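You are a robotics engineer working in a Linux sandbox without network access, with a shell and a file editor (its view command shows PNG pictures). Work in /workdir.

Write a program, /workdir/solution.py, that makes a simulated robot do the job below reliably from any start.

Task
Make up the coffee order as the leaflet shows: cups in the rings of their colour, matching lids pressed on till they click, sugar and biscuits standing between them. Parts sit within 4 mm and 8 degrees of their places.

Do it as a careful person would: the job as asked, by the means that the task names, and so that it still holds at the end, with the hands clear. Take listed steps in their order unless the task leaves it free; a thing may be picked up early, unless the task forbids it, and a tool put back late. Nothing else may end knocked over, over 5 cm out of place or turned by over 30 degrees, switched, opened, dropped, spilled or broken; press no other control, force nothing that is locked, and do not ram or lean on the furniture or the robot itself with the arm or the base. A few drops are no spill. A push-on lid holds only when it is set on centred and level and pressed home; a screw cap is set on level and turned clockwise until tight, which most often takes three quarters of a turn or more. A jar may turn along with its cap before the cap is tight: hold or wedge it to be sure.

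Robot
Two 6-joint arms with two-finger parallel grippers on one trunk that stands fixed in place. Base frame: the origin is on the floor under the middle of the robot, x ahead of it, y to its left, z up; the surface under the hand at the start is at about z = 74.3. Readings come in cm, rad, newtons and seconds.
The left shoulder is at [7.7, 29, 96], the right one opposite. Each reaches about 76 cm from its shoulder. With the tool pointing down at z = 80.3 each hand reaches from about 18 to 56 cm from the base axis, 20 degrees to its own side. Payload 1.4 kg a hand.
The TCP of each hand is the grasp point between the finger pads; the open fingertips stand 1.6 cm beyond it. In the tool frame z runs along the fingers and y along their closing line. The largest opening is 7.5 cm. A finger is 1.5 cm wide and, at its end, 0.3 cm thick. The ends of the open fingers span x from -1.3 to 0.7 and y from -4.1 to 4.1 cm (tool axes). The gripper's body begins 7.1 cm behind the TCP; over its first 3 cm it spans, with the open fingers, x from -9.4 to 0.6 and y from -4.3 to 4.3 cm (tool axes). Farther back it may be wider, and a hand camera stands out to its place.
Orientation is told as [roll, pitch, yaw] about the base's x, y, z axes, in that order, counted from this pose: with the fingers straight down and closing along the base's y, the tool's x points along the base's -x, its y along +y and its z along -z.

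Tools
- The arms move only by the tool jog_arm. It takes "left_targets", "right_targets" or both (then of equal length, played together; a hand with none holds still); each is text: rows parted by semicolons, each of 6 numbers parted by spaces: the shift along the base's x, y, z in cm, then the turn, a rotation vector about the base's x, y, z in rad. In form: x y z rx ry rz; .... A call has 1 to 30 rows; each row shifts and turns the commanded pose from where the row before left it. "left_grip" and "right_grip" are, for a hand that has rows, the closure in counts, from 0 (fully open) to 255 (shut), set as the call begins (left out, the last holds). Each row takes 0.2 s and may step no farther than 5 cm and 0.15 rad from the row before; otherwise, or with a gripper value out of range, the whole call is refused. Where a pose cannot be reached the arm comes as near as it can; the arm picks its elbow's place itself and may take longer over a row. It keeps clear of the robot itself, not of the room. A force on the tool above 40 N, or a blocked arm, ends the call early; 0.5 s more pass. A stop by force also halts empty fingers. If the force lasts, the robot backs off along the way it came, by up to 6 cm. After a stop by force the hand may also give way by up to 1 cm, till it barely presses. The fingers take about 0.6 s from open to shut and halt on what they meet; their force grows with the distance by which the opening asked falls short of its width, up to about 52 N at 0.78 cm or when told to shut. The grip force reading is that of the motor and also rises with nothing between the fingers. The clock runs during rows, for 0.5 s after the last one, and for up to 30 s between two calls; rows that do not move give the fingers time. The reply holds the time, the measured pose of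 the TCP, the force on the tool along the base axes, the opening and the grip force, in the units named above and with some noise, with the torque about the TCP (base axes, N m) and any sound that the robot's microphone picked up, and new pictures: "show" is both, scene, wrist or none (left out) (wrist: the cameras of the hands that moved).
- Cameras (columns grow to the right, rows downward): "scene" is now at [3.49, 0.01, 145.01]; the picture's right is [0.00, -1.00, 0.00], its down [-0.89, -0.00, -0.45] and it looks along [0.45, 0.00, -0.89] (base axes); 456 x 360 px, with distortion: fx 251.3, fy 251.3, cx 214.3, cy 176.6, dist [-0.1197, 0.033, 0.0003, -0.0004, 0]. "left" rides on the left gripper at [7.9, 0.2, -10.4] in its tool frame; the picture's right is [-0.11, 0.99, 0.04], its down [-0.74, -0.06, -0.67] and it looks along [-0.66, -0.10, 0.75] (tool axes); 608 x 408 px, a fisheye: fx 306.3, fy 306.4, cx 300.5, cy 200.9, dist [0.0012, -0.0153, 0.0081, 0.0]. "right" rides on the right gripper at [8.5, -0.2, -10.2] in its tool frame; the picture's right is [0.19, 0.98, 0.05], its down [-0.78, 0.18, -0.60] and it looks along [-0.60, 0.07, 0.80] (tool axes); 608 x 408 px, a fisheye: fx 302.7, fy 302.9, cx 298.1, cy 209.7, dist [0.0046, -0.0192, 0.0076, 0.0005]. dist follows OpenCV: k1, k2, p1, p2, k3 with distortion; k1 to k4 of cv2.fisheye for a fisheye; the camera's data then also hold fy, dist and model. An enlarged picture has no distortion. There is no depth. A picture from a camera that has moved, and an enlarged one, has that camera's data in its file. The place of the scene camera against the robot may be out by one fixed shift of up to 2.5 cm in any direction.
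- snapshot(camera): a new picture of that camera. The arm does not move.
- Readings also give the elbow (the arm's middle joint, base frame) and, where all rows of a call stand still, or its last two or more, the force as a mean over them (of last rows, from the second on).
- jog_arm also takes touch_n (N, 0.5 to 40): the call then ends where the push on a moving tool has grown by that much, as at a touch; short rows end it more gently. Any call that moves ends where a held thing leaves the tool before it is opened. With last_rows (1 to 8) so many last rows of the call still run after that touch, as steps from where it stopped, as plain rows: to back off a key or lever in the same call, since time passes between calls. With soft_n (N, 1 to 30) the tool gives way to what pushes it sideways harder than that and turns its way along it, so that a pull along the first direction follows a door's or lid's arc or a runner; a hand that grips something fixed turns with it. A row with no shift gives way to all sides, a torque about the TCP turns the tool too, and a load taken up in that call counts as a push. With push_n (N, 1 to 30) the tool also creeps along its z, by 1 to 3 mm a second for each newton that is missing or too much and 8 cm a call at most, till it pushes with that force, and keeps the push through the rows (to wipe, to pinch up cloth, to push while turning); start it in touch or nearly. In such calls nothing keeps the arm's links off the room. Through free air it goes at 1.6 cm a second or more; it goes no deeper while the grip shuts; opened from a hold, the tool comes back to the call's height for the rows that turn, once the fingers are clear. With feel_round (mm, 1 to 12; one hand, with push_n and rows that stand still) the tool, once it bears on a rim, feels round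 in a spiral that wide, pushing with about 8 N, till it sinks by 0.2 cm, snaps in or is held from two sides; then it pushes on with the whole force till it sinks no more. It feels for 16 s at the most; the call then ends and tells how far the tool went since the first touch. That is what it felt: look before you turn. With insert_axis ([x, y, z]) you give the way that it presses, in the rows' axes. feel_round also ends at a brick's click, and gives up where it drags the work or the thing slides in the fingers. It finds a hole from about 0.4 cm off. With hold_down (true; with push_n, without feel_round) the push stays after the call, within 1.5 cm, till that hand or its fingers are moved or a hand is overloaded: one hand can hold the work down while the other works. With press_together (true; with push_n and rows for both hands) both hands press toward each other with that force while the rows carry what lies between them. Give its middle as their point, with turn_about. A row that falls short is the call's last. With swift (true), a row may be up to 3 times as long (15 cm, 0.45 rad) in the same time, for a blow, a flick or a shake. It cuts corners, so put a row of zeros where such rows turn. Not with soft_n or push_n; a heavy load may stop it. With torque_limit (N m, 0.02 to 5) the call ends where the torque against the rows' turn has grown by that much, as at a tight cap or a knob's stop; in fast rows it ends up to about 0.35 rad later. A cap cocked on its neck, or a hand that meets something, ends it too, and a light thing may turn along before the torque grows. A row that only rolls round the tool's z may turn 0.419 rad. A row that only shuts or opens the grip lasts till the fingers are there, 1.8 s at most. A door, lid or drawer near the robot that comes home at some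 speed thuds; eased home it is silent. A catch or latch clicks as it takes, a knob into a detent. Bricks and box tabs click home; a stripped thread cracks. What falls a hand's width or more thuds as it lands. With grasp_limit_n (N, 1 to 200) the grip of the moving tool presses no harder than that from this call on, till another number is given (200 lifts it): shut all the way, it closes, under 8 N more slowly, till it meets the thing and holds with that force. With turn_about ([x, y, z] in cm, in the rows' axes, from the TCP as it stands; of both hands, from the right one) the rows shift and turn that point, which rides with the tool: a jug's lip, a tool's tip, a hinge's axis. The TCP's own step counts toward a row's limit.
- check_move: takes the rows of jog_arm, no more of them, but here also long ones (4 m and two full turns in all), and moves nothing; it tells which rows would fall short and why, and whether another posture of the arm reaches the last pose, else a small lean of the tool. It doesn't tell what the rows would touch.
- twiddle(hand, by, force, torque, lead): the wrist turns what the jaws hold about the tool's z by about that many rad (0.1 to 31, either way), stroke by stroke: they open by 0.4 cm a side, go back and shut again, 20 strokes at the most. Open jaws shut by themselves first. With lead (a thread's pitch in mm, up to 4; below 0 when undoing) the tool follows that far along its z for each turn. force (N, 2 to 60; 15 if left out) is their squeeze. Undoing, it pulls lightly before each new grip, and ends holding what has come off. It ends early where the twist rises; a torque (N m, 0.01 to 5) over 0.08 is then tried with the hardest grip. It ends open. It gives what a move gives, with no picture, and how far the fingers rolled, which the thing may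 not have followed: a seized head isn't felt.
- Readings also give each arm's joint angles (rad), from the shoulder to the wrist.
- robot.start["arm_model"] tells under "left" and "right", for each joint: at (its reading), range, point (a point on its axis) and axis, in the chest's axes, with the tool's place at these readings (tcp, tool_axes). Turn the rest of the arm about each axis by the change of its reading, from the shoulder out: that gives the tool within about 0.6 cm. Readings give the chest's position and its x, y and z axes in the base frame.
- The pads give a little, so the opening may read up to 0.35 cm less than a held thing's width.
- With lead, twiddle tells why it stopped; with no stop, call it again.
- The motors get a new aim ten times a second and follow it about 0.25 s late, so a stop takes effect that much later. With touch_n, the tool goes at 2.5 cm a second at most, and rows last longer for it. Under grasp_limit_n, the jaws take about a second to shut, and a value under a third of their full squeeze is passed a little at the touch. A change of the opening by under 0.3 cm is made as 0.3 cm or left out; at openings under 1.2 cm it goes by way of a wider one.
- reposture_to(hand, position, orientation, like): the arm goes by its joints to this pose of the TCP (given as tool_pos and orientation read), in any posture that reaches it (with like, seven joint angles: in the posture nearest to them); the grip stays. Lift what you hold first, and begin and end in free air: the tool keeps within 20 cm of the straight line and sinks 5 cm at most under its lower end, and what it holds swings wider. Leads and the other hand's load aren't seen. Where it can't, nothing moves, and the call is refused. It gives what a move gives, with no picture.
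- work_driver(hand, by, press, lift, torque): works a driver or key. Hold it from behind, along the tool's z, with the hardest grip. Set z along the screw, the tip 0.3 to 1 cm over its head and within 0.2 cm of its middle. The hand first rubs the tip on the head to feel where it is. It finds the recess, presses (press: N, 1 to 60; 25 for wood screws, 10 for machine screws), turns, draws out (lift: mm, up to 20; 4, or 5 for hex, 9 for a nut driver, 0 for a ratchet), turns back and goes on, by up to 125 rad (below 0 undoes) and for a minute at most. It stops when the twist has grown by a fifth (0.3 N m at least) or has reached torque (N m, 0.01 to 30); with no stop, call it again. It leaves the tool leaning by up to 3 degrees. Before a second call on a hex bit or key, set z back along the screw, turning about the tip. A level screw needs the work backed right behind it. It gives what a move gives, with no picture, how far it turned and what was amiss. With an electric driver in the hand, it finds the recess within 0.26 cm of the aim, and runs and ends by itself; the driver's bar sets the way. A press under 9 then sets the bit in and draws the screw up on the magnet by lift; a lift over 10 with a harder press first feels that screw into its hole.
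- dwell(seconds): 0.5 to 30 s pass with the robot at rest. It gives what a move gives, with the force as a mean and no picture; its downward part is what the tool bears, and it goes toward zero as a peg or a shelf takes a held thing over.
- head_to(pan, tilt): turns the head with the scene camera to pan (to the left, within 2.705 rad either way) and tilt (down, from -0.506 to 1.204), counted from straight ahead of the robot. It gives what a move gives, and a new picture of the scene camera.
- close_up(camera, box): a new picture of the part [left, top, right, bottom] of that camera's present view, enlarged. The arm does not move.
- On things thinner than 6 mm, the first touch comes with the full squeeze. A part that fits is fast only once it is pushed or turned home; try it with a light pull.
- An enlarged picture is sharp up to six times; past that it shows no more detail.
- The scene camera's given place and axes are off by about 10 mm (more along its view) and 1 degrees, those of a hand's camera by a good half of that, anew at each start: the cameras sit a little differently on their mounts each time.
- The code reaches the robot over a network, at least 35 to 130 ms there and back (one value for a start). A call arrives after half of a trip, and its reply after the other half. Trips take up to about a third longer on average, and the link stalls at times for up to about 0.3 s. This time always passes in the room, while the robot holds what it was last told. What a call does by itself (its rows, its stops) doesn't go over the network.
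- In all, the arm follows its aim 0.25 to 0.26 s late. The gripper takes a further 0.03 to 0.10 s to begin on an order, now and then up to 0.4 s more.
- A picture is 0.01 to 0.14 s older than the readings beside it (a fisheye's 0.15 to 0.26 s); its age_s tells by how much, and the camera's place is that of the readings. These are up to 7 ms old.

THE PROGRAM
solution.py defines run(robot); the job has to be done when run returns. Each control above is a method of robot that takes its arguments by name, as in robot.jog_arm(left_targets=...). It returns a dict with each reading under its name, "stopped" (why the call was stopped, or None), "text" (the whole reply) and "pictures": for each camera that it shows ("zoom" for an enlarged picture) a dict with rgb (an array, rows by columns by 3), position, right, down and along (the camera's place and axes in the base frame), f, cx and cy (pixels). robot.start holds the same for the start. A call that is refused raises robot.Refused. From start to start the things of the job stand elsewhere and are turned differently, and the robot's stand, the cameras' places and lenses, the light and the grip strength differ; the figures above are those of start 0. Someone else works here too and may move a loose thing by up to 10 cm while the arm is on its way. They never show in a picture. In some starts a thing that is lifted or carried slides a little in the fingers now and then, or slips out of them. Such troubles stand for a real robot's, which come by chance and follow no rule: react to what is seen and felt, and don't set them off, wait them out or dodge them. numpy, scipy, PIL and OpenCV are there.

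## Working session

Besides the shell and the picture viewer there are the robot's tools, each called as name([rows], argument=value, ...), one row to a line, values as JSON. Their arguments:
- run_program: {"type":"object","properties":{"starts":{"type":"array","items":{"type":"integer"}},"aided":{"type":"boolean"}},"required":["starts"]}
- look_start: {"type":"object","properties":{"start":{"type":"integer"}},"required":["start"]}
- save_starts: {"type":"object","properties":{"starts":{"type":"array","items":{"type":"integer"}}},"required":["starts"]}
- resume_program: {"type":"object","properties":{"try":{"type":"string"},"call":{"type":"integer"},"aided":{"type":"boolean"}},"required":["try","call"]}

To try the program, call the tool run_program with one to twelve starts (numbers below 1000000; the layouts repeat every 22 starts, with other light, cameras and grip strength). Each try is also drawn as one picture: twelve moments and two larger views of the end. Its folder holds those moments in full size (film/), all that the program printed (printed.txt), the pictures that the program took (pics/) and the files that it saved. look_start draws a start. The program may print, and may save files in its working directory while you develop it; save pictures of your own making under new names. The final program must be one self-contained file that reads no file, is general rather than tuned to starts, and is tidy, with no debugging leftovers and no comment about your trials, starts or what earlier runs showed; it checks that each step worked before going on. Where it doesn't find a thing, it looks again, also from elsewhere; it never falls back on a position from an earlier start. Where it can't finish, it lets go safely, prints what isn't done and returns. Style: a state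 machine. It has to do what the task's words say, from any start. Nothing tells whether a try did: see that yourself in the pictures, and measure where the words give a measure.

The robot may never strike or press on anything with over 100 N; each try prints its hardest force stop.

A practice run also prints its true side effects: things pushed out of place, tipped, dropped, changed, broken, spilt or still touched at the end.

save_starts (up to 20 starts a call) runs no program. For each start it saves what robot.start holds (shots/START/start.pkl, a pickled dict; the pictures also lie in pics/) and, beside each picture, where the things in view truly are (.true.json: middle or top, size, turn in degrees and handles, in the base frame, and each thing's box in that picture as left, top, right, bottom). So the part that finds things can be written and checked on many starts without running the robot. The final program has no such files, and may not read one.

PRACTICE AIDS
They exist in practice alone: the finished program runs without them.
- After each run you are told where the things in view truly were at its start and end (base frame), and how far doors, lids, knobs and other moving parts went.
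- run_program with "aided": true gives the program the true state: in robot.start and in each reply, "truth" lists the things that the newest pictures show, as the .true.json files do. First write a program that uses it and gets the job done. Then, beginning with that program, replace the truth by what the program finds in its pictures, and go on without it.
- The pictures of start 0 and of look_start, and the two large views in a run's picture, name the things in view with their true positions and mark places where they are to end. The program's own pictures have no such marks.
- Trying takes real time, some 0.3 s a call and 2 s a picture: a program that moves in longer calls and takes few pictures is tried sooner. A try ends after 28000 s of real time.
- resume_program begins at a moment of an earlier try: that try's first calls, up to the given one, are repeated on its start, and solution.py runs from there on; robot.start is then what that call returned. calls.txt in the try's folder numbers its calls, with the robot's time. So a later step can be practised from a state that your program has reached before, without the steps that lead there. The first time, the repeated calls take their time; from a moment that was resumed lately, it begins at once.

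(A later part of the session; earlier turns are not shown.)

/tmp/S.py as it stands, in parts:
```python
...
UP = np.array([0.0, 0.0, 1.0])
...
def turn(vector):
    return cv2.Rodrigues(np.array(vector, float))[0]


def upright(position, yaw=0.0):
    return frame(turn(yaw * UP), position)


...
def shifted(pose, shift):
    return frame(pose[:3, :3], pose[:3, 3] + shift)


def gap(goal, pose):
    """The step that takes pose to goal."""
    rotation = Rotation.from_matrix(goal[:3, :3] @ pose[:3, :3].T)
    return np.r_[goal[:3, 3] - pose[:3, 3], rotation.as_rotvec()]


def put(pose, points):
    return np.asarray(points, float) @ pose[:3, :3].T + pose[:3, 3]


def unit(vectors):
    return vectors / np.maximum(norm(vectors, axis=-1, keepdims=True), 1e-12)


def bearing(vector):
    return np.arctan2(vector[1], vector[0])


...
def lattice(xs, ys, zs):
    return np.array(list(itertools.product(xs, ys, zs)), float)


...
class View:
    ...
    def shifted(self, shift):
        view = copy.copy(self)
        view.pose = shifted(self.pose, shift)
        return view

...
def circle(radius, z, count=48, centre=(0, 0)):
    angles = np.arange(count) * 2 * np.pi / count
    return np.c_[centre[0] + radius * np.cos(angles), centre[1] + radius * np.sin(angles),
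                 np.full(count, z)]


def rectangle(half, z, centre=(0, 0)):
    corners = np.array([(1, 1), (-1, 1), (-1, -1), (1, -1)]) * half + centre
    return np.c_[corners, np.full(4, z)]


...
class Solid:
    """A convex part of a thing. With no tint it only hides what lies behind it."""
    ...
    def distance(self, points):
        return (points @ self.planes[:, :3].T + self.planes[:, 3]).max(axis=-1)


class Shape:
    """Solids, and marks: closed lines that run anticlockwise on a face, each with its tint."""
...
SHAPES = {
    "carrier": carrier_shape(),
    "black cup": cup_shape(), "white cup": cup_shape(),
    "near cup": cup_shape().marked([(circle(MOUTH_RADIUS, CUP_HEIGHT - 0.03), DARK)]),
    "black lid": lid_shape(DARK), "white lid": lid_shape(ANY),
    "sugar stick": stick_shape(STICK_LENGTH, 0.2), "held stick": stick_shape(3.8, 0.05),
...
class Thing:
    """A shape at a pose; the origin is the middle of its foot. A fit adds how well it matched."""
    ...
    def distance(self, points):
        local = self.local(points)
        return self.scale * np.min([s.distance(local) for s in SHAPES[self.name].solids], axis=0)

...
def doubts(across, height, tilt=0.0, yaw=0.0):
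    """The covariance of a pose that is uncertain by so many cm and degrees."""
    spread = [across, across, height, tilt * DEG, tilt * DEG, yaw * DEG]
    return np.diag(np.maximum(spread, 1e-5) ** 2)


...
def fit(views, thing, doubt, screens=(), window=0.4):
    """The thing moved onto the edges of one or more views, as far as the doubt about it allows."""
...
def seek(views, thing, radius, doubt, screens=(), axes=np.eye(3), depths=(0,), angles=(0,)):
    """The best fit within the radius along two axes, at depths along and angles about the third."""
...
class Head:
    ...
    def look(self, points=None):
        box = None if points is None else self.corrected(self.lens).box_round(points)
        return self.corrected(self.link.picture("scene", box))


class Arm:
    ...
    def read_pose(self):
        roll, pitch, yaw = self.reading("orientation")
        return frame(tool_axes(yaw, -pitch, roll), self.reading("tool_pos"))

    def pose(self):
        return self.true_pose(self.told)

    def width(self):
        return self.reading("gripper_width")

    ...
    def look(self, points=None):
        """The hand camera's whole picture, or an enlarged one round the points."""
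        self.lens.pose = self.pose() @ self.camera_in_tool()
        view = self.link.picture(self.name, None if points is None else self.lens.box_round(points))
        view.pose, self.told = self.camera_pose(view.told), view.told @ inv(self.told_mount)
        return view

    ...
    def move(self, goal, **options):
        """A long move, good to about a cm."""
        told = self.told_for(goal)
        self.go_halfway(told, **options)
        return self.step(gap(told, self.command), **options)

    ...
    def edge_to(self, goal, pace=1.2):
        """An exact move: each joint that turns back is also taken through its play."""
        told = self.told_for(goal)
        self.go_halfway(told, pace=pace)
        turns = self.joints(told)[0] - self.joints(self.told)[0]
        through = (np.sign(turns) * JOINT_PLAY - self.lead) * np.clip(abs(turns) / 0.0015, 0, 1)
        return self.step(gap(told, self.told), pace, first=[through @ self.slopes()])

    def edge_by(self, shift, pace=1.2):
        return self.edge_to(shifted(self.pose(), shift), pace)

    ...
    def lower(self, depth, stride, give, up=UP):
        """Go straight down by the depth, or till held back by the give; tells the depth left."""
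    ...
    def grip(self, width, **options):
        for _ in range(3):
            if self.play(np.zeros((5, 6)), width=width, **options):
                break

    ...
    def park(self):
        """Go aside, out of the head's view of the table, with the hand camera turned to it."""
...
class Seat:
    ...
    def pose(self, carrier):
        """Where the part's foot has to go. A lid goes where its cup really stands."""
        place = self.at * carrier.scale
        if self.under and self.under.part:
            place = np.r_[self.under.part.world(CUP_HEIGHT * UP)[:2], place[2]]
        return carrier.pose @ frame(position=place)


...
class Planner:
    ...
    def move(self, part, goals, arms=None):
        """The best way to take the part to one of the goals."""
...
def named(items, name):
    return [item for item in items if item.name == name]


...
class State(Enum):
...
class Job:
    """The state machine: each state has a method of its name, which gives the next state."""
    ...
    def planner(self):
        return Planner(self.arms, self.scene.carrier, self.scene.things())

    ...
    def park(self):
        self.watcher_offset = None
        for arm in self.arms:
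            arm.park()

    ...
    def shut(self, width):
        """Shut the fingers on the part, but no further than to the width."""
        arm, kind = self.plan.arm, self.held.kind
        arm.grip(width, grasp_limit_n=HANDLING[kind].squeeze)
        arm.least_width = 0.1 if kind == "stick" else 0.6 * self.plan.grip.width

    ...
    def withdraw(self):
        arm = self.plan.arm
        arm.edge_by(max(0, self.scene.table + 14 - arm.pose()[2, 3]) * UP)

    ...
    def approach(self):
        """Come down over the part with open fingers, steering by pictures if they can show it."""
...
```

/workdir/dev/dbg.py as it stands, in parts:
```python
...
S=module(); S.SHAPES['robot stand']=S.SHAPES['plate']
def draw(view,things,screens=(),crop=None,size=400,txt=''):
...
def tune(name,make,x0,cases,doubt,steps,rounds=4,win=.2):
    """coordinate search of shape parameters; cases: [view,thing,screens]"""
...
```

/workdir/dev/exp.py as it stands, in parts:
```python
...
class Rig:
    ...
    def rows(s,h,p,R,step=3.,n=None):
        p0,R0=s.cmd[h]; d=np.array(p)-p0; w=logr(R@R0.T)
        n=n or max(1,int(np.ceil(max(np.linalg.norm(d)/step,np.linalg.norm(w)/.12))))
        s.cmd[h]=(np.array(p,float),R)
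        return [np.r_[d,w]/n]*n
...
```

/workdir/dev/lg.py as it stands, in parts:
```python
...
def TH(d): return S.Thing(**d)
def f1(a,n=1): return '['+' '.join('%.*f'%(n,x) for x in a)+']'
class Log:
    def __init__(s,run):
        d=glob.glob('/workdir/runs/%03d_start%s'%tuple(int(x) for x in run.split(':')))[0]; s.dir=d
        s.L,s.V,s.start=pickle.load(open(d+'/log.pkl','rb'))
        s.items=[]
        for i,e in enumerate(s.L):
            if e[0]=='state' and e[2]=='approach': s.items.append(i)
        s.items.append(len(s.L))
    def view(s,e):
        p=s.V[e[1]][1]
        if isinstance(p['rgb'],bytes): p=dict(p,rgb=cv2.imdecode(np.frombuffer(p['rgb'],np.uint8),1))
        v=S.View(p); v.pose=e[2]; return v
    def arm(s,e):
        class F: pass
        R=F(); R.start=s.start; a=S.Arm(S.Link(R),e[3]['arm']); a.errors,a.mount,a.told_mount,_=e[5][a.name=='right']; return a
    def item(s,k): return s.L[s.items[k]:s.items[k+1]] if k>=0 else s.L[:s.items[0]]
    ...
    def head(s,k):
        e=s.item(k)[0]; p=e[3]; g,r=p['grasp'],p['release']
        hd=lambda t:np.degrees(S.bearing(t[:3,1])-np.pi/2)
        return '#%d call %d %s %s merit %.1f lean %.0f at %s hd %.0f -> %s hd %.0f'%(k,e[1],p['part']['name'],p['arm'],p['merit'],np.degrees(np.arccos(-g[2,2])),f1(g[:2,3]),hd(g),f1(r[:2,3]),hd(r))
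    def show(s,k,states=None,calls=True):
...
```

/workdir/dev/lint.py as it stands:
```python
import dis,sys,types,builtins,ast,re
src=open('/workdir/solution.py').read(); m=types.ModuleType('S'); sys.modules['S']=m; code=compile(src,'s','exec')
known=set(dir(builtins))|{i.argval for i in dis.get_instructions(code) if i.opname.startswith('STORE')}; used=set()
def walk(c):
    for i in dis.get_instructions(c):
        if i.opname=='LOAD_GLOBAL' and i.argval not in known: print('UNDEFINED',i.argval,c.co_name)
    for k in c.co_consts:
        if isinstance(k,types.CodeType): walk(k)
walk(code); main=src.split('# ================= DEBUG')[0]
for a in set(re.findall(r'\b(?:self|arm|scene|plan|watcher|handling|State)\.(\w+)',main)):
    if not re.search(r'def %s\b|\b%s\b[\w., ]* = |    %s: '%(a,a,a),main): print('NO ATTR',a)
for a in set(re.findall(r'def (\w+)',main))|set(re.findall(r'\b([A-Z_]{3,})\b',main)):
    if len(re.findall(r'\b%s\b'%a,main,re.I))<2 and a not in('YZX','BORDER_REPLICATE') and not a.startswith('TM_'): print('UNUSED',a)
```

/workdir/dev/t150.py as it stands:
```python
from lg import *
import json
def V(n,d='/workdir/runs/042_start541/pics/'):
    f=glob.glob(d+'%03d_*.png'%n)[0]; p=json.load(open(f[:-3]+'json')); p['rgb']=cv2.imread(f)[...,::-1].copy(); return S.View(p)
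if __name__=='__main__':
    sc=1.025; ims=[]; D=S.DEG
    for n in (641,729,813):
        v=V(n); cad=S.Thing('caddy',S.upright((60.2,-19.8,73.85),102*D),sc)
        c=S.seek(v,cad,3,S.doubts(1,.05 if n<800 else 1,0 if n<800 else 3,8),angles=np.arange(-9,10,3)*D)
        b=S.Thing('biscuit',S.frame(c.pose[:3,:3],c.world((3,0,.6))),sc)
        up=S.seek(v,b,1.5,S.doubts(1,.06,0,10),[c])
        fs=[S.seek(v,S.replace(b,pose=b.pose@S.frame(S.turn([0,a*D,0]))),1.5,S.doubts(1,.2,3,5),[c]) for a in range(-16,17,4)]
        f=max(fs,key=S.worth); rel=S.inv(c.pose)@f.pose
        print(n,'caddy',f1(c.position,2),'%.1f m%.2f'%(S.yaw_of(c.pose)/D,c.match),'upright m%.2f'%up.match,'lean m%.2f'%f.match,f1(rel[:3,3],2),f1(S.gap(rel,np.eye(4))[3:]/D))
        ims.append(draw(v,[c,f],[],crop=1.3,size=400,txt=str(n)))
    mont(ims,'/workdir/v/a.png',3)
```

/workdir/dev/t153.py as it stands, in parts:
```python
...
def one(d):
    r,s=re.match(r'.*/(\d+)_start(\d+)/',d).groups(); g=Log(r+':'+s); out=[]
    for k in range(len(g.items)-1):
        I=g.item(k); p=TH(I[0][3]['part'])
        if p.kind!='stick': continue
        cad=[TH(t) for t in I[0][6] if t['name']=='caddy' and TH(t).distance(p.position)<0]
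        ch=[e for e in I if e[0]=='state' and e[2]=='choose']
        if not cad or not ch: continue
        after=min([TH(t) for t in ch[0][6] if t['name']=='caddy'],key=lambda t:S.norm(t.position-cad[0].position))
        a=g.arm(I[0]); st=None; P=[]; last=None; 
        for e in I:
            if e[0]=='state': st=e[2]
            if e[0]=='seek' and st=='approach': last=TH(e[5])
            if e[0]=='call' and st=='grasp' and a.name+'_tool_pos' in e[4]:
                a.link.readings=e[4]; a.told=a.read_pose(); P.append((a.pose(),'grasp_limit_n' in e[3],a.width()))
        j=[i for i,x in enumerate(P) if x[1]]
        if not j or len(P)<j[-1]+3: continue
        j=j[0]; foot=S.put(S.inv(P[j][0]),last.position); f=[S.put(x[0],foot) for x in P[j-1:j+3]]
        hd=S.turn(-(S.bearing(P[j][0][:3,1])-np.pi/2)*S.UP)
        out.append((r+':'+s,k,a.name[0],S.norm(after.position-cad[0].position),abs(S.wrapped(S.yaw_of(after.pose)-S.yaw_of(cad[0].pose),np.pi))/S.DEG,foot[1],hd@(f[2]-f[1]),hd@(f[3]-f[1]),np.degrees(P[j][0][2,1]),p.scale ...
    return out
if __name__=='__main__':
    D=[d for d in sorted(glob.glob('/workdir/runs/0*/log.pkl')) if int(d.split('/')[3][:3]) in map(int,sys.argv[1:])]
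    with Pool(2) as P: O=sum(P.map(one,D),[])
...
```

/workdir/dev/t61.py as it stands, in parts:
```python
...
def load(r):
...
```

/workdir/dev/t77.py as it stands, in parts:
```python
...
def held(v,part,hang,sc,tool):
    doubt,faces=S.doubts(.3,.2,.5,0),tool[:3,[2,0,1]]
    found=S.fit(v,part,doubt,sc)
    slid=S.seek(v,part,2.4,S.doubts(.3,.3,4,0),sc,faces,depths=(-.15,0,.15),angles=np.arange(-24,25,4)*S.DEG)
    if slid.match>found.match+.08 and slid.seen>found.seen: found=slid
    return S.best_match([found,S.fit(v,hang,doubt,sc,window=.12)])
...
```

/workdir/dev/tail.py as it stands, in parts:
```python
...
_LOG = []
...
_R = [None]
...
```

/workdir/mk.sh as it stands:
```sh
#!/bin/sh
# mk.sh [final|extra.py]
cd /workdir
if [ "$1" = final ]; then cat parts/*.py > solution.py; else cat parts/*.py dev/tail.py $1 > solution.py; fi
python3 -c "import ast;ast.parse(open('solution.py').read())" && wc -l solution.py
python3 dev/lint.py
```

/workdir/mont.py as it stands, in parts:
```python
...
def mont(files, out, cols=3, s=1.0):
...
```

View /workdir/v/a.png

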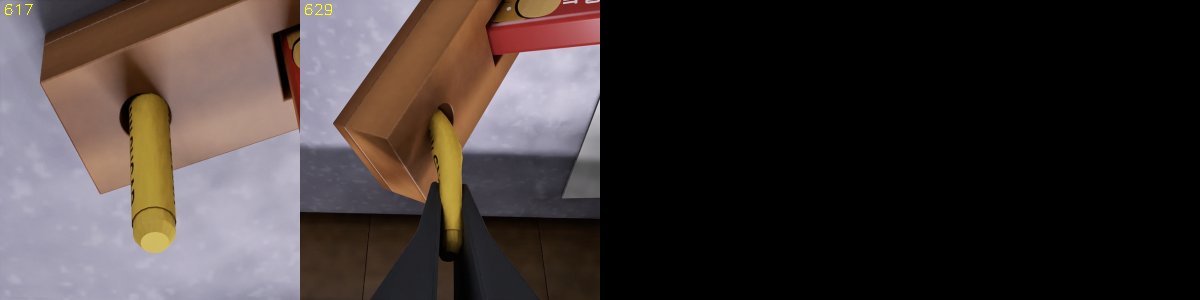

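```bash
cd /workdir/dev; export OMP_NUM_THREADS=1; cat > t154.py <<'E'
from lg import *
from multiprocessing import Pool
def one(d):
    r,s=re.match(r'.*/(\d+)_start(\d+)/',d).groups(); g=Log(r+':'+s); out=[]
    for k in range(len(g.items)-1):
        I=g.item(k); p=TH(I[0][3]['part'])
        if p.kind not in S.SLIM: continue
        cad=[TH(t) for t in I[0][6] if t['name']=='caddy' and TH(t).distance(p.position)<0]
        ch=[e for e in I if e[0]=='state' and e[2]=='choose']
        if not cad or not ch: continue
        C=[TH(t) for t in ch[0][6] if t['name']=='caddy']
        after=min(C,key=lambda t:S.norm(t.position-cad[0].position))
        st=None; last=None; a=g.arm(I[0]); tool=None
        for e in I:
            if e[0]=='state': st=e[2]
            if e[0]=='seek' and st=='approach': last=e
            if e[0]=='call' and st=='grasp' and 'grasp_limit_n' in e[3]: a.link.readings=e[4]; a.told=a.read_pose(); tool=a.pose()
        if tool is None: continue
        v=g.view(last); v.gradients={}
        out.append((r+':'+s,a.name[0],v,TH(last[5]),[TH(t) for t in last[4] if 'finger' in t['name']],cad[0],S.norm(after.position-cad[0].position),tool))
    return out
if __name__=='__main__':
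    D=[d for d in sorted(glob.glob('/workdir/runs/0*/log.pkl')) if int(d.split('/')[3][:3]) in (32,33,34,35)]
    with Pool(2) as P: O=sum(P.map(one,D),[])
    pickle.dump(O,open('/tmp/pockets.pkl','wb'))
    def mk(line): S.SHAPES['pocket']=S.Shape([S.Solid(np.vstack([line,line*(1,1,0)]))],[(line,S.DARK)])
    for kind,make,x0 in (('stick',lambda x:mk(S.circle(x[0],2.0,48)),[.85]),('biscuit',lambda x:mk(S.rectangle(x,2.0)),[1.75,1.05])):
        cases=[[o[2],S.replace(o[3],name='pocket'),o[4]+[o[3]]] for o in O if o[3].kind==kind][:24]
        x,res=tune(kind,make,x0,cases,S.doubts(.3,.01),.05,3,win=.4); print(kind,np.quantile([f.match for f in res],[0,.1,.5]),np.quantile([f.seen for f in res],[0,.1,.5]))
    print('biscuit pulls: caddy moved',np.sort([o[6] for o in O if o[3].kind=='biscuit'])[::-1][:14])
E
python3 t154.py
```

```text
0 0.442 [0.85]
1 0.442 [0.85]
2 0.185 [0.832]
stick [0.89 1.   1.  ] [25. 30. 31.]
0 0.984 [1.75, 0.95]
1 0.892 [1.78, 0.95]
2 0.824 [1.762, 0.932]
biscuit [0.   0.31 1.  ] [ 0.   4.9 16. ]
biscuit pulls: caddy moved [46.83  0.34  0.29  0.25  0.22  0.2   0.19  0.18  0.17  0.14  0.14  0.13  0.13  0.13]
```

```bash
cd /workdir/dev; export OMP_NUM_THREADS=1; cat > t155.py <<'E'
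from t150 import *
O=pickle.load(open('/tmp/pockets.pkl','rb')); line=S.circle(.83,2.0,48)
S.SHAPES['pocket']=S.Shape([S.Solid(np.vstack([line,line*(1,1,0)]))],[(line,S.DARK)]); R=[]
for n,a,v,p,sc,cad,mv,tool in O:
    if p.kind!='stick': continue
    h=S.fit(v,S.replace(p,name='pocket'),S.doubts(.3,.01),sc+[p]); inw=S.unit((cad.position-p.position)*(1,1,0))
    y=tool[:3,1]; sg=np.sign(y@inw); rest=(p.position-h.position)@y*sg; held=-S.put(S.inv(tool),h.position+2*S.UP)[1]*sg
    R.append((held,rest,(p.position-h.position)@np.cross(y,S.UP),mv,n,int(n.split(':')[1])%22,a,abs(y@inw)))
R.sort(reverse=True)
for r in R[:12]+R[-5:]+[r for r in R if r[5] in(4,13) and r[6]=='r']: print('held %.2f rest %.2f ahead %.2f moved %.2f %s L%d %s cos %.2f'%r)
print(np.std([r[:3] for r in R],axis=0),np.mean([r[:3] for r in R],axis=0))
E
python3 t155.py
```

```text
held 0.28 rest 0.00 ahead 0.13 moved 0.01 032:312 L4 l cos 0.96
held 0.26 rest 0.16 ahead 0.16 moved 0.07 032:312 L4 r cos 0.88
held 0.16 rest 0.04 ahead 0.14 moved 0.02 035:454 L14 l cos 0.99
held 0.16 rest 0.02 ahead 0.06 moved 0.02 034:441 L1 l cos 0.80
held 0.14 rest 0.04 ahead 0.26 moved 0.03 035:443 L3 r cos 0.92
held 0.12 rest 0.00 ahead 0.17 moved 0.01 033:319 L11 r cos 1.00
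held 0.11 rest 0.04 ahead 0.14 moved 0.02 034:440 L0 l cos 1.00
held 0.11 rest 0.03 ahead 0.17 moved 0.01 035:451 L11 l cos 0.93
held 0.09 rest 0.10 ahead 0.09 moved 0.01 035:457 L17 l cos 0.77
held 0.09 rest 0.06 ahead 0.26 moved 0.02 032:316 L8 r cos 1.00
held 0.08 rest 0.00 ahead 0.08 moved 0.03 032:315 L7 l cos 0.92
held 0.08 rest 0.01 ahead 0.07 moved 0.00 032:308 L0 r cos 1.00
held -0.24 rest 0.01 ahead 0.13 moved 0.01 033:323 L15 r cos 0.96
held -0.25 rest 0.01 ahead 0.30 moved 0.02 033:325 L17 l cos 0.91
held -0.26 rest 0.01 ahead 0.10 moved 0.03 034:326 L18 l cos 0.99
held -0.27 rest 0.03 ahead 0.17 moved 0.00 032:34 L12 l cos 0.96
held -0.32 rest 0.02 ahead 0.10 moved 0.02 033:324 L16 l cos 1.00
held 0.26 rest 0.16 ahead 0.16 moved 0.07 032:312 L4 r cos 0.88
held 0.07 rest 0.20 ahead 0.15 moved 0.05 034:444 L4 r cos 0.82
held -0.03 rest 0.00 ahead 0.04 moved 1.05 035:453 L13 r cos 0.99
held -0.18 rest 0.03 ahead -0.08 moved 1.30 033:321 L13 r cos 1.00
[0.12 0.04 0.1 ] [-0.04  0.02  0.16]
```

```bash
cd /workdir/dev; export OMP_NUM_THREADS=1; python3 - <<'E'
from lg import *
ims=[]
for r,k in (('33:321',9),('35:453',11),('34:444',9),('33:317',10)):
    g=Log(r); g.show(k,['grasp'])
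    I=g.item(k); st=None
    a=g.arm(I[0]); print([np.round(e[4][a.name+'_joint angles'],3).tolist() for e in I if e[0]=='call' and 'grasp_limit_n' in e[3]][:1])
    E=[]
    for e in I:
        if e[0]=='state': st=e[2]
        if e[0] in('fit','seek') and st in('approach','grasp'): E.append((st,e))
    for e in ([e for s,e in E if s=='approach'][-1],[e for s,e in E if s=='grasp'][0]): ims.append(draw(g.view(e),[TH(e[5])],[],crop=1.25,size=280,txt=r))
mont(ims,'/workdir/v/a.png',4)
E
```

```text
#9 call 485 sugar stick right merit 1.6 lean 30 at [60.0 -22.9] hd 10 -> [41.2 3.1] hd 42
-- grasp
494 [-0.13 -0.01 -1.53]  -> [60.08 -22.87 9.53] F [0 -1 1] w2.70 g0  
495 [-0.00 0.00 -1.00]  -> [59.97 -22.84 8.41] F [-0 1 1] w2.70 g0  
496 [-0.00 0.00 -0.99]  -> [59.98 -22.85 7.50] F [0 1 1] w2.70 g0  
497 [-0.00 0.00 -0.15]  -> [60.01 -22.86 7.35] F [1 0 1] w2.70 g0  
498 [0.00 0.00 0.00] {'grasp_limit_n': 1, 'grip': 234} -> [59.98 -22.84 7.05] F [1 1 0] w1.12 g1  
499 [0.13 0.02 3.05]  -> [59.60 -22.89 9.07] F [3 0 -2] w1.10 g1  
500 [0.02 0.00 7.33]  -> [59.90 -22.84 16.85] F [1 -0 -1] w1.10 g1  
     v193 held stick m1.00 n43 d[0.20 -0.11 0.16] r[-1.1 -1.4 -0.0] at [60.16 -22.92 10.26]
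     v193 held stick m1.00 n43 d[0.20 -0.11 0.16] r[-1.1 -1.4 -0.0] at [60.16 -22.92 10.26]
     v193 held stick m1.00 n43 d[0.08 -0.15 0.31] r[-0.7 -2.7 0.0] at [60.04 -22.96 10.42]
     v193 held stick m1.00 n43 d[0.20 -0.11 0.16] r[-1.1 -1.4 -0.0] at [60.16 -22.92 10.26]
     v193 held stick m1.00 n43 d[-0.03 -0.01 0.04] r[0.1 -0.6 -0.0] at [60.13 -22.93 10.31]
     v193 held stick m1.00 n43 d[0.16 0.06 0.22] r[0.5 -1.7 0.0] at [60.33 -22.87 10.09]
     v193 held stick m0.51 n22 d[-0.03 -0.02 -0.00] r[0.1 -0.9 -0.0] at [60.14 -22.96 9.46]
     v193 held stick m0.42 n18 d[-0.01 -0.03 0.00] r[-0.2 -0.8 -0.0] at [60.16 -22.98 9.06]
     v193 held stick m0.35 n15 d[0.01 -0.01 0.00] r[-0.2 -0.4 -0.0] at [60.19 -22.97 8.66]
[[0.117, 0.955, 0.0, 1.157, 0.539, 1.529, -0.04]]
#11 call 525 sugar stick right merit 1.6 lean 30 at [60.5 -22.1] hd 5 -> [41.4 3.4] hd 43
-- grasp
534 [-0.00 -0.01 -1.00]  -> [60.97 -21.85 9.72] F [1 -0 1] w2.69 g0  
535 [-0.00 -0.01 -1.00]  -> [60.83 -21.83 8.62] F [-1 -0 1] w2.69 g0  
536 [-0.00 -0.01 -1.00]  -> [60.93 -21.82 7.64] F [-1 0 2] w2.69 g0  
537 [-0.00 -0.00 -0.22]  -> [60.84 -21.81 7.46] F [-0 -0 1] w2.69 g0  
538 [0.00 0.00 0.00] {'grasp_limit_n': 1, 'grip': 234} -> [60.86 -21.82 7.27] F [-0 0 1] w1.13 g1  
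539 [0.13 0.02 3.06]  -> [60.47 -21.79 8.97] F [1 0 -2] w1.13 g1  
540 [0.01 0.01 7.53]  -> [60.86 -21.77 17.12] F [-1 1 0] w0.66 g3  
     v209 held stick m0.82 n36 d[0.02 0.13 0.18] r[0.6 -1.6 -0.0] at [60.88 -21.62 10.48]
     v209 held stick m0.82 n36 d[0.02 0.13 0.18] r[0.6 -1.6 -0.0] at [60.88 -21.62 10.48]
     v209 held stick m1.00 n43 d[0.13 0.17 -1.11] r[0.6 -1.6 0.0] at [60.99 -21.59 9.19]
     v209 held stick m0.77 n34 d[-0.20 0.10 -0.19] r[0.4 -0.1 -0.0] at [60.66 -21.66 10.11]
     v209 held stick m1.00 n43 d[-0.01 -0.00 0.02] r[0.2 -0.9 -0.0] at [60.98 -21.59 9.21]
     v209 held stick m1.00 n43 d[0.18 0.03 0.22] r[0.3 -2.0 0.0] at [61.18 -21.55 9.01]
     v209 held stick m0.53 n23 d[0.00 -0.00 -0.00] r[0.0 -0.5 0.0] at [61.01 -21.58 8.39]
     v209 held stick m0.44 n19 d[0.02 -0.01 0.00] r[-0.1 -0.3 -0.0] at [61.03 -21.58 7.99]
     v209 held stick m0.35 n15 d[0.04 -0.01 0.00] r[-0.3 -0.1 -0.0] at [61.06 -21.58 7.59]
[[0.133, 0.96, 0.0, 1.136, 0.546, 1.599, 0.065]]
#9 call 495 sugar stick right merit 2.0 lean 20 at [54.5 -31.8] hd -5 -> [31.6 3.2] hd 52
-- grasp
504 [0.01 0.00 -1.00]  -> [54.80 -31.58 8.95] F [0 -1 1] w2.71 g0  
505 [0.01 0.00 -1.00]  -> [54.82 -31.50 8.03] F [0 0 0] w2.71 g0  
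506 [0.00 0.00 -0.76]  -> [54.82 -31.54 7.18] F [0 0 0] w2.71 g0  
507 [0.00 0.00 0.00] {'grasp_limit_n': 1, 'grip': 234} -> [54.76 -31.61 6.89] F [0 -1 1] w0.69 g2  
508 [0.12 -0.01 3.00]  -> [54.72 -31.55 9.33] F [-0 0 -1] w0.69 g2  
509 [-0.05 -0.01 6.63]  -> [54.81 -31.54 16.14] F [-1 0 0] w0.69 g3  
     v193 held stick m0.86 n37 d[-0.06 0.02 -0.01] r[-1.2 0.0 0.0] at [55.07 -31.56 9.55]
     v193 held stick m0.86 n37 d[-0.06 0.02 -0.01] r[-1.2 0.0 0.0] at [55.07 -31.56 9.55]
     v193 held stick m0.90 n38 d[0.58 0.07 -0.73] r[-1.7 -3.7 0.1] at [55.71 -31.52 8.84]
     v193 held stick m0.86 n37 d[-0.06 0.02 -0.01] r[-1.2 0.0 0.0] at [55.07 -31.56 9.55]
     v193 held stick m0.88 n38 d[0.01 -0.00 -0.01] r[-0.4 0.4 -0.0] at [55.08 -31.57 9.54]
     v193 held stick m0.95 n41 d[0.23 0.02 0.12] r[-0.5 0.3 -0.0] at [55.30 -31.55 9.28]
     v193 held stick m0.50 n21 d[0.05 -0.01 0.00] r[-0.7 0.1 0.0] at [55.12 -31.59 8.75]
     v193 held stick m0.40 n17 d[0.00 -0.02 0.00] r[-0.5 -0.2 0.0] at [55.07 -31.61 8.35]
     v193 held stick m0.36 n15 d[0.04 -0.04 0.00] r[-1.3 0.0 -0.0] at [55.11 -31.64 7.95]
[[-0.037, 0.819, 0.0, 1.349, 0.627, 1.581, 0.005]]
#10 call 583 sugar stick right merit 1.9 lean 20 at [53.8 -25.8] hd 3 -> [35.2 -1.7] hd 32
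-- grasp
592 [0.00 0.00 -1.00]  -> [53.82 -25.51 8.99] F [1 0 0] w2.67 g0  
593 [0.00 0.00 -1.00]  -> [53.93 -25.51 8.02] F [1 -0 0] w2.67 g0  
594 [0.00 0.00 -0.79]  -> [53.87 -25.53 7.26] F [1 0 1] w2.67 g0  
595 [0.00 0.00 0.00] {'grasp_limit_n': 1, 'grip': 234} -> [53.83 -25.50 7.08] F [-0 -0 -1] w1.08 g1  
596 [0.14 -0.03 3.01]  -> [54.00 -25.48 9.48] F [1 0 -0] w1.08 g0  
597 [-0.01 -0.09 6.52]  -> [53.90 -25.48 15.99] F [0 0 -1] w1.08 g1  
     v255 held stick m1.00 n43 d[0.07 0.01 0.06] r[-0.2 -0.4 -0.0] at [54.27 -25.54 9.36]
     v255 held stick m1.00 n43 d[0.07 0.01 0.06] r[-0.2 -0.4 -0.0] at [54.27 -25.54 9.36]
     v255 held stick m1.00 n37 d[0.47 0.05 -0.22] r[1.5 -15.6 0.0] at [54.67 -25.50 9.08]
     v255 held stick m1.00 n43 d[0.07 0.01 0.06] r[-0.2 -0.3 -0.0] at [54.27 -25.54 9.36]
     v255 held stick m1.00 n43 d[-0.01 -0.00 0.02] r[0.0 -0.2 0.0] at [54.26 -25.54 9.38]
     v255 held stick m0.98 n42 d[0.21 0.02 0.14] r[-0.1 -0.5 -0.0] at [54.49 -25.52 9.10]
     v255 held stick m0.52 n22 d[-0.01 -0.00 -0.00] r[-0.0 -0.4 -0.0] at [54.27 -25.55 8.56]
     v255 held stick m0.43 n18 d[0.03 0.01 -0.00] r[0.1 -0.0 0.0] at [54.31 -25.54 8.16]
     v255 held stick m0.33 n14 d[0.01 0.01 -0.00] r[0.2 -0.2 -0.0] at [54.28 -25.55 7.76]
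[[0.089, 0.85, 0.0, 1.325, 0.611, 1.609, 0.094]]
```

View /workdir/v/a.png

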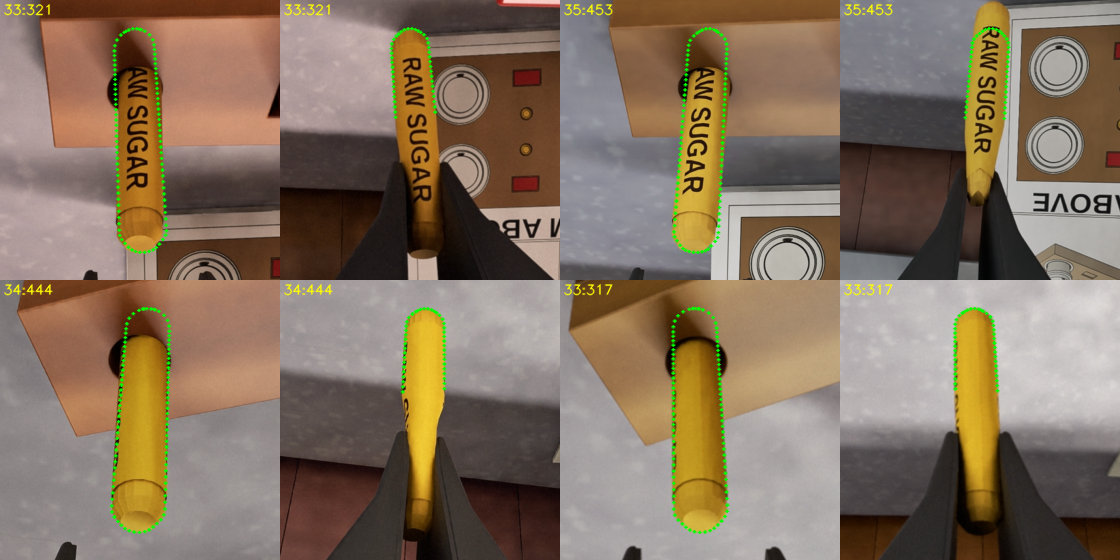

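```bash
cd /workdir/dev; cat > x11.py <<'E'
# ---- practice only: pull each stick part-way at offsets and watch the caddy
def _pulls(j, part):
    sc = j.scene; seats = named(sc.seats, part.name)
    j.plan = plan = j.planner().move(part, [part.pose]); j.held = None; j.visits.clear(); a = plan.arm
    if j.approach() is not State.GRASP: return j.withdraw()
    a.lower(gap(a.pose(), plan.grasp)[2], stride=1.0, give=0.9)
    foot = put(plan.grasp, j.held.position); j.shut(plan.grip.width / 2); home = a.pose()
    box = foot + lattice((-2.5, 2.5), (-3, 3), (1, 6)); hd = turn((bearing(home[:3, 1]) - np.pi / 2) * UP)
    def cad():
        v = a.look(box); j.head.look(foot + lattice((-9, 9), (-12, 12), (0, 8)))
        T = [t for t in _R[0].truth if "caddy" in t["name"] or "biscuit" in t["name"]]
        return v.n, v.pose.copy(), a.pose(), a.width(), T
    for o in [(0, 0), (0, 0), (.3, 0), (0, .3), (-.3, 0), (0, -.3), (.5, .5), (-.5, -.5)]:
        at = shifted(home, hd @ (o[0], -o[1] * a.side, 0))
        if any(o): a.edge_to(shifted(at, .2 * UP)); a.edge_to(at)
        c0 = cad(); a.edge_by(1.6 * UP, pace=0.4); c1 = cad(); a.edge_to(shifted(at, .2 * UP), pace=0.4)
        _LOG.append(("pull", _R[0].n, a.name, o, foot, c0, c1))
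    a.grip(plan.grip.opening); a.edge_by(5 * UP); j.withdraw(); a.park()
def _choose(j):
    for p in [t for t in j.scene.loose if t.kind == "stick"]: _pulls(j, p)
    return State.FINISH
Job.choose = _choose
E
cd ..; ./mk.sh dev/x11.py | head -1
```

```text
2354 solution.pyException ignored on flushing sys.stdout:
BrokenPipeError: [Errno 32] Broken pipe
```

run_program(starts=[541,554,321], aided=true)

```text
start 541: the program ran to its end; ended at 253 s after 193 calls; force stops 0; side effects: none; picture: runs/045_start541/film.png
truly, at the start (base frame, cm): cup carrier middle [41.5, 5.4, 75.4], turned -173.0 degrees; black piccolo cup middle [29.6, 24.2, 77.1], turned -79.0 degrees; black piccolo cup middle [46.2, 22.5, 77.1], turned -79.0 degrees; white piccolo cup middle [41.2, -8.8, 77.1], turned -73.0 degrees; white piccolo cup middle [52.6, -8.7, 77.1], turned -93.0 degrees; wrapped biscuit middle [56.6, 28.1, 78.2], turned 88.0 degrees; sugar stick middle [56.8, 34.3, 78.4]; wrapped biscuit middle [59.6, -16.8, 78.2], turned 102.0 degrees; sugar stick middle [60.8, -22.8, 78.3]; black piccolo lid middle [30.5, 34.0, 74.7], turned -46.0 degrees; black piccolo lid middle [41.0, 34.5, 74.7], turned -40.0 degrees; white piccolo lid middle [41.4, -32.1, 74.7], turned 10.0 degrees; white piccolo lid middle [51.5, -33.2, 74.7], turned 144.0 degrees; sugar caddy middle [56.7, 31.0, 75.2], turned -92.0 degrees
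truly, at the end (base frame, cm): cup carrier middle [41.5, 5.4, 75.4], turned -173.0 degrees; black piccolo cup middle [29.6, 24.2, 77.1], turned -79.0 degrees; black piccolo cup middle [46.2, 22.5, 77.1], turned -79.0 degrees; white piccolo cup middle [41.2, -8.8, 77.1], turned -73.0 degrees; white piccolo cup middle [52.6, -8.7, 77.1], turned -93.0 degrees; wrapped biscuit middle [56.6, 28.1, 78.2], turned 88.0 degrees; sugar stick middle [56.5, 34.5, 78.4]; wrapped biscuit middle [59.6, -16.9, 78.2], turned 103.0 degrees; sugar stick middle [60.9, -23.1, 78.4]; black piccolo lid middle [30.5, 34.0, 74.7], turned -46.0 degrees; black piccolo lid middle [41.0, 34.5, 74.7], turned -40.0 degrees; white piccolo lid middle [41.4, -32.1, 74.7], turned 10.0 degrees; white piccolo lid middle [51.5, -33.2, 74.7], turned 144.0 degrees
Not done: white cup, black cup, white cup, black cup, white lid, black lid, white lid, black lid, sugar stick, sugar stick, biscuit, biscuit
calls 193 views 95 real 576 cpu 21

start 554: the program ran to its end; ended at 259 s after 196 calls; force stops 0; side effects: none; picture: runs/045_start554/film.png
truly, at the start (base frame, cm): cup carrier middle [33.3, 2.5, 75.9], turned -115.0 degrees; black piccolo cup middle [31.3, 21.9, 77.5], turned -101.0 degrees; black piccolo cup middle [39.0, 22.6, 77.5], turned -105.0 degrees; white piccolo cup middle [24.7, -18.9, 77.5], turned 180.0 degrees; white piccolo cup middle [49.6, -16.5, 77.5], turned -111.0 degrees; wrapped biscuit middle [52.6, 22.5, 78.6], turned 108.0 degrees; sugar stick middle [50.6, 28.1, 78.7]; wrapped biscuit middle [52.8, -26.4, 78.6], turned 111.0 degrees; sugar stick middle [54.8, -31.9, 78.7]; black piccolo lid middle [31.3, 34.6, 75.2], turned -51.0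 degrees; black piccolo lid middle [42.8, 34.0, 75.2], turned -155.0 degrees; white piccolo lid middle [23.8, -35.2, 75.2], turned 24.0 degrees; white piccolo lid middle [38.3, -27.7, 75.2], turned -6.0 degrees; sugar caddy middle [51.7, 25.1, 75.7], turned -70.0 degrees; sugar caddy middle [53.8, -29.0, 75.7], turned -69.0 degrees; leaflet middle [66.1, -1.1, 86.8], turned -88.0 degrees
truly, at the end (base frame, cm): cup carrier middle [33.3, 2.5, 75.9], turned -115.0 degrees; black piccolo cup middle [31.3, 21.9, 77.5], turned -101.0 degrees; black piccolo cup middle [39.0, 22.6, 77.5], turned -105.0 degrees; white piccolo cup middle [24.7, -18.9, 77.5], turned 180.0 degrees; white piccolo cup middle [49.6, -16.5, 77.5], turned -111.0 degrees; wrapped biscuit middle [52.6, 22.5, 78.6], turned 108.0 degrees; sugar stick middle [50.4, 28.1, 78.7]; wrapped biscuit middle [52.7, -26.4, 78.6], turned 110.0 degrees; sugar stick middle [54.9, -32.0, 78.7]; black piccolo lid middle [31.3, 34.6, 75.2], turned -51.0 degrees; black piccolo lid middle [42.8, 34.0, 75.2], turned -155.0 degrees; white piccolo lid middle [23.8, -35.2, 75.2], turned 24.0 degrees; white piccolo lid middle [38.3, -27.7, 75.2], turned -6.0 degrees
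Not done: white cup, black cup, white cup, black cup, white lid, black lid, white lid, black lid, sugar stick, sugar stick, biscuit, biscuit
calls 196 views 95 real 595 cpu 22

start 321: the program ran to its end; ended at 252 s after 195 calls; force stops 0; side effects: none; picture: runs/045_start321/film.png
truly, at the start (base frame, cm): cup carrier middle [41.5, 5.4, 75.4], turned -173.0 degrees; black piccolo cup middle [29.6, 24.2, 77.1], turned -79.0 degrees; black piccolo cup middle [46.2, 22.5, 77.1], turned -79.0 degrees; white piccolo cup middle [41.2, -8.8, 77.1], turned -73.0 degrees; white piccolo cup middle [52.6, -8.7, 77.1], turned -93.0 degrees; wrapped biscuit middle [56.6, 28.1, 78.2], turned 88.0 degrees; sugar stick middle [56.8, 34.3, 78.4]; wrapped biscuit middle [59.6, -16.8, 78.2], turned 102.0 degrees; sugar stick middle [60.8, -22.8, 78.3]; black piccolo lid middle [30.5, 34.0, 74.7], turned -46.0 degrees; black piccolo lid middle [41.0, 34.5, 74.7], turned -40.0 degrees; white piccolo lid middle [41.4, -32.1, 74.7], turned 10.0 degrees; white piccolo lid middle [51.5, -33.2, 74.7], turned 144.0 degrees; sugar caddy middle [56.7, 31.0, 75.2], turned -92.0 degrees
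truly, at the end (base frame, cm): cup carrier middle [41.5, 5.4, 75.4], turned -173.0 degrees; black piccolo cup middle [29.6, 24.2, 77.1], turned -79.0 degrees; black piccolo cup middle [46.2, 22.5, 77.1], turned -79.0 degrees; white piccolo cup middle [41.2, -8.8, 77.1], turned -73.0 degrees; white piccolo cup middle [52.6, -8.7, 77.1], turned -93.0 degrees; wrapped biscuit middle [56.6, 28.1, 78.2], turned 88.0 degrees; sugar stick middle [56.6, 34.4, 78.4]; wrapped biscuit middle [59.7, -17.2, 78.2], turned 103.0 degrees; sugar stick middle [61.1, -23.3, 78.3]; black piccolo lid middle [30.5, 34.0, 74.7], turned -46.0 degrees; black piccolo lid middle [41.0, 34.5, 74.7], turned -40.0 degrees; white piccolo lid middle [41.4, -32.1, 74.7], turned 10.0 degrees; white piccolo lid middle [51.5, -33.2, 74.7], turned 144.0 degrees
Not done: white cup, black cup, white cup, black cup, white lid, black lid, white lid, black lid, sugar stick, sugar stick, biscuit, biscuit
calls 195 views 97 real 601 cpu 22
```

```bash
cd /workdir/dev; export OMP_NUM_THREADS=1; cat > t156.py <<'E'
from lg import *
line=S.circle(.83,2.0,48); S.SHAPES['pocket']=S.Shape([S.Solid(np.vstack([line,line*(1,1,0)]))],[(line,S.DARK)]); ims=[]
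for s in (541,554,321):
    g=Log('45:%d'%s); scale=[e for e in g.L if e[0]=='state' and e[4]][-1][4]['scale']
    for e in g.L:
        if e[0]!='pull': continue
        _,n,a,o,foot,c0,c1=e; R=[]
        for c in (c0,c1):
            v=g.view((0,c[0],c[1])); fl=S.put(S.inv(c0[2]),foot) if o==(0,0) and c is c0 and not (R or globals().get('pa')==(s,a)) else fl; pa=(s,a)
            st=S.seek(v,S.Thing('held stick',S.upright(S.put(c[2],fl)),scale),.5,S.doubts(.2,.01,2))
            h=S.seek(v,S.Thing('pocket',S.upright(foot),scale),1.8,S.doubts(.3,.01),[st]); R.append((st,h,v,S.put(c[2],fl)))
        hd=S.turn(-(S.bearing(c0[2][:3,1])-np.pi/2)*S.UP); dh=hd@(R[1][1].position-R[0][1].position)
        T=[min([t for t in c[4] if 'caddy' in t['name']],key=lambda t:S.norm(foot-t['centre']),default=None) for c in (c0,c1)]
        if S.norm(dh)>.12 or o==(0,0) and a=='right':
            print(s,a[0],o,'foot',f1(hd@(R[1][3]-R[0][3]),2),'hole',f1(dh[:2],2),'m%.2f %.2f'%(R[0][1].match,R[1][1].match),'w%.2f'%c1[3],[t and (t['centre'][2],t.get('tilt')) for t in T])
            if S.norm(dh)>.3: ims+=[draw(r[2],[r[1]],[r[0]],crop=2.5,size=200,txt='%d%s%s'%(s,a[0],o)) for r in R]
if ims: mont(ims[:12],'/workdir/v/a.png',6)
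E
python3 t156.py
```

```text
541 l (-0.3, 0) foot [-0.07 -0.03 1.28] hole [3.23 2.50] m0.43 0.45 w1.23 [(75.2, 0), (75.2, 0)]
541 l (-0.5, -0.5) foot [-0.20 -0.01 1.25] hole [0.11 0.06] m0.83 0.72 w1.23 [(75.2, 0), (75.2, 0)]
541 r (0, 0) foot [-0.59 -0.04 0.88] hole [0.31 -0.13] m0.94 1.00 w0.84 [(75.2, 0), (75.6, 3)]
541 r (0, 0) foot [0.03 0.01 1.59] hole [0.00 0.02] m1.00 1.00 w0.84 [(75.2, 0), (75.2, 0)]
554 r (0, 0) foot [-0.03 -0.06 1.35] hole [-0.00 -0.03] m0.82 0.78 w0.77 [(75.7, 0), (75.7, 0)]
554 r (0, 0) foot [-0.06 -0.10 1.31] hole [0.04 -0.06] m0.89 1.00 w0.77 [(75.7, 0), (75.7, 0)]
554 r (0, -0.3) foot [-0.15 -0.05 1.35] hole [0.26 -0.06] m1.00 1.00 w0.77 [(75.7, 0), (75.7, 0)]
321 l (0, 0) foot [-0.18 0.00 1.28] hole [0.09 -0.12] m0.92 1.00 w1.17 [(75.2, 0), (75.2, 0)]
321 l (0.5, 0.5) foot [-0.18 0.06 1.25] hole [0.13 0.02] m0.77 1.00 w1.17 [(75.2, 0), (75.2, 0)]
321 r (0, 0) foot [-0.45 0.05 0.92] hole [0.17 0.05] m1.00 1.00 w0.88 [(75.2, 0), (75.6, 4)]
321 r (0, 0) foot [-0.15 0.03 1.29] hole [1.34 0.36] m1.00 0.00 w0.88 [(75.3, 0), (76.1, 8)]
321 r (-0.5, -0.5) foot [-0.27 -0.00 1.15] hole [2.84 0.73] m0.53 0.00 w0.88 [(75.2, 0), (75.2, 0)]
```

```bash
cd /workdir/dev; export OMP_NUM_THREADS=1; python3 - <<'E'
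from lg import *
ims=[]
for s in (541,321):
    g=Log('45:%d'%s); E=[e for e in g.L if e[0]=='pull' and e[2]=='right'][:3]
    for e in E:
        for c in e[5:7]:
            v=g.view((0,c[0],c[1])); I=draw(v,[],[],size=200,txt='%d %s'%(s,e[3])); ims.append(I)
    a=g.arm([e for e in g.L if e[0]=='state' and e[2]=='approach' and e[3]['arm']=='right'][0])
    for e in g.L:
        if e[0]=='call' and E[0][1]-9<=e[1]<=E[1][1] and 'right_targets' in e[3]:
            a.link.readings=e[4]; a.told=a.read_pose(); rows=np.array([[float(x) for x in q.split()] for q in e[3]['right_targets'].split(';')])
            print(e[1],f1(rows.sum(0)[:3],2),f1(a.pose()[:3,3],2),f1(1000*np.array(e[4]['right_joint angles'])[[0,1,3,4,5,6]],0),f1(e[4]['right_ft_force']),f1(e[4]['right_moment'],2))
mont(ims,'/workdir/v/a.png',6)
E
```

```text
126 [-0.00 0.01 -1.00] [60.89 -22.70 83.46] [124 932 1103 600 1564 30] [0.1 -0.3 1.5] [0.00 -0.01 0.01]
127 [-0.00 0.01 -1.00] [60.84 -22.67 82.30] [124 948 1122 572 1564 30] [-0.9 0.4 -0.3] [-0.03 0.02 -0.01]
128 [-0.00 0.00 -0.90] [60.83 -22.67 81.45] [126 956 1141 543 1564 30] [-0.2 0.2 0.9] [-0.03 0.00 0.01]
129 [0.00 0.00 0.00] [60.84 -22.65 81.33] [124 960 1140 541 1560 30] [-0.5 -0.3 -0.1] [-0.01 0.01 -0.03]
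132 [0.13 0.01 2.26] [60.44 -22.72 82.24] [124 955 1103 609 1560 30] [-0.2 0.3 -1.9] [0.00 -0.01 -0.01]
135 [0.39 0.13 -0.99] [61.10 -22.56 81.91] [124 946 1147 529 1557 30] [1.1 -0.3 -0.2] [0.04 0.03 -0.01]
138 [0.02 -0.01 1.89] [61.12 -22.55 83.49] [124 929 1115 578 1557 30] [0.1 -0.4 -1.4] [0.01 -0.04 -0.02]
141 [-0.38 -0.20 -2.62] [60.96 -22.66 82.03] [126 941 1154 531 1566 26] [-0.8 0.1 -0.4] [-0.02 0.01 0.03]
128 [-0.00 -0.00 -1.00] [60.00 -22.81 83.43] [112 923 1121 602 1499 -89] [0.3 0.0 0.4] [-0.03 0.03 -0.03]
129 [-0.00 -0.00 -1.00] [59.99 -22.80 82.46] [112 935 1141 571 1499 -89] [0.4 0.4 1.1] [-0.02 0.00 0.03]
130 [-0.00 -0.00 -0.84] [59.95 -22.84 81.47] [112 951 1150 552 1499 -89] [-0.5 0.0 0.2] [-0.02 0.04 -0.03]
131 [0.00 0.00 0.00] [60.00 -22.83 81.41] [112 955 1147 552 1499 -91] [-1.4 0.5 0.5] [-0.03 -0.03 -0.05]
134 [0.13 0.02 2.25] [59.69 -22.82 82.34] [112 949 1110 616 1499 -91] [0.5 0.0 -1.2] [0.00 -0.03 -0.01]
137 [0.28 0.00 -1.10] [60.07 -22.87 81.82] [112 946 1147 553 1501 -91] [2.5 0.2 -1.1] [-0.02 0.00 -0.01]
140 [0.04 0.01 1.97] [59.97 -22.84 83.06] [112 934 1117 604 1501 -89] [0.7 0.7 -2.6] [-0.01 -0.01 0.06]
143 [-0.09 0.13 -2.13] [60.32 -22.79 82.35] [112 937 1145 550 1497 -89] [0.3 0.3 1.4] [-0.01 0.05 -0.01]
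```

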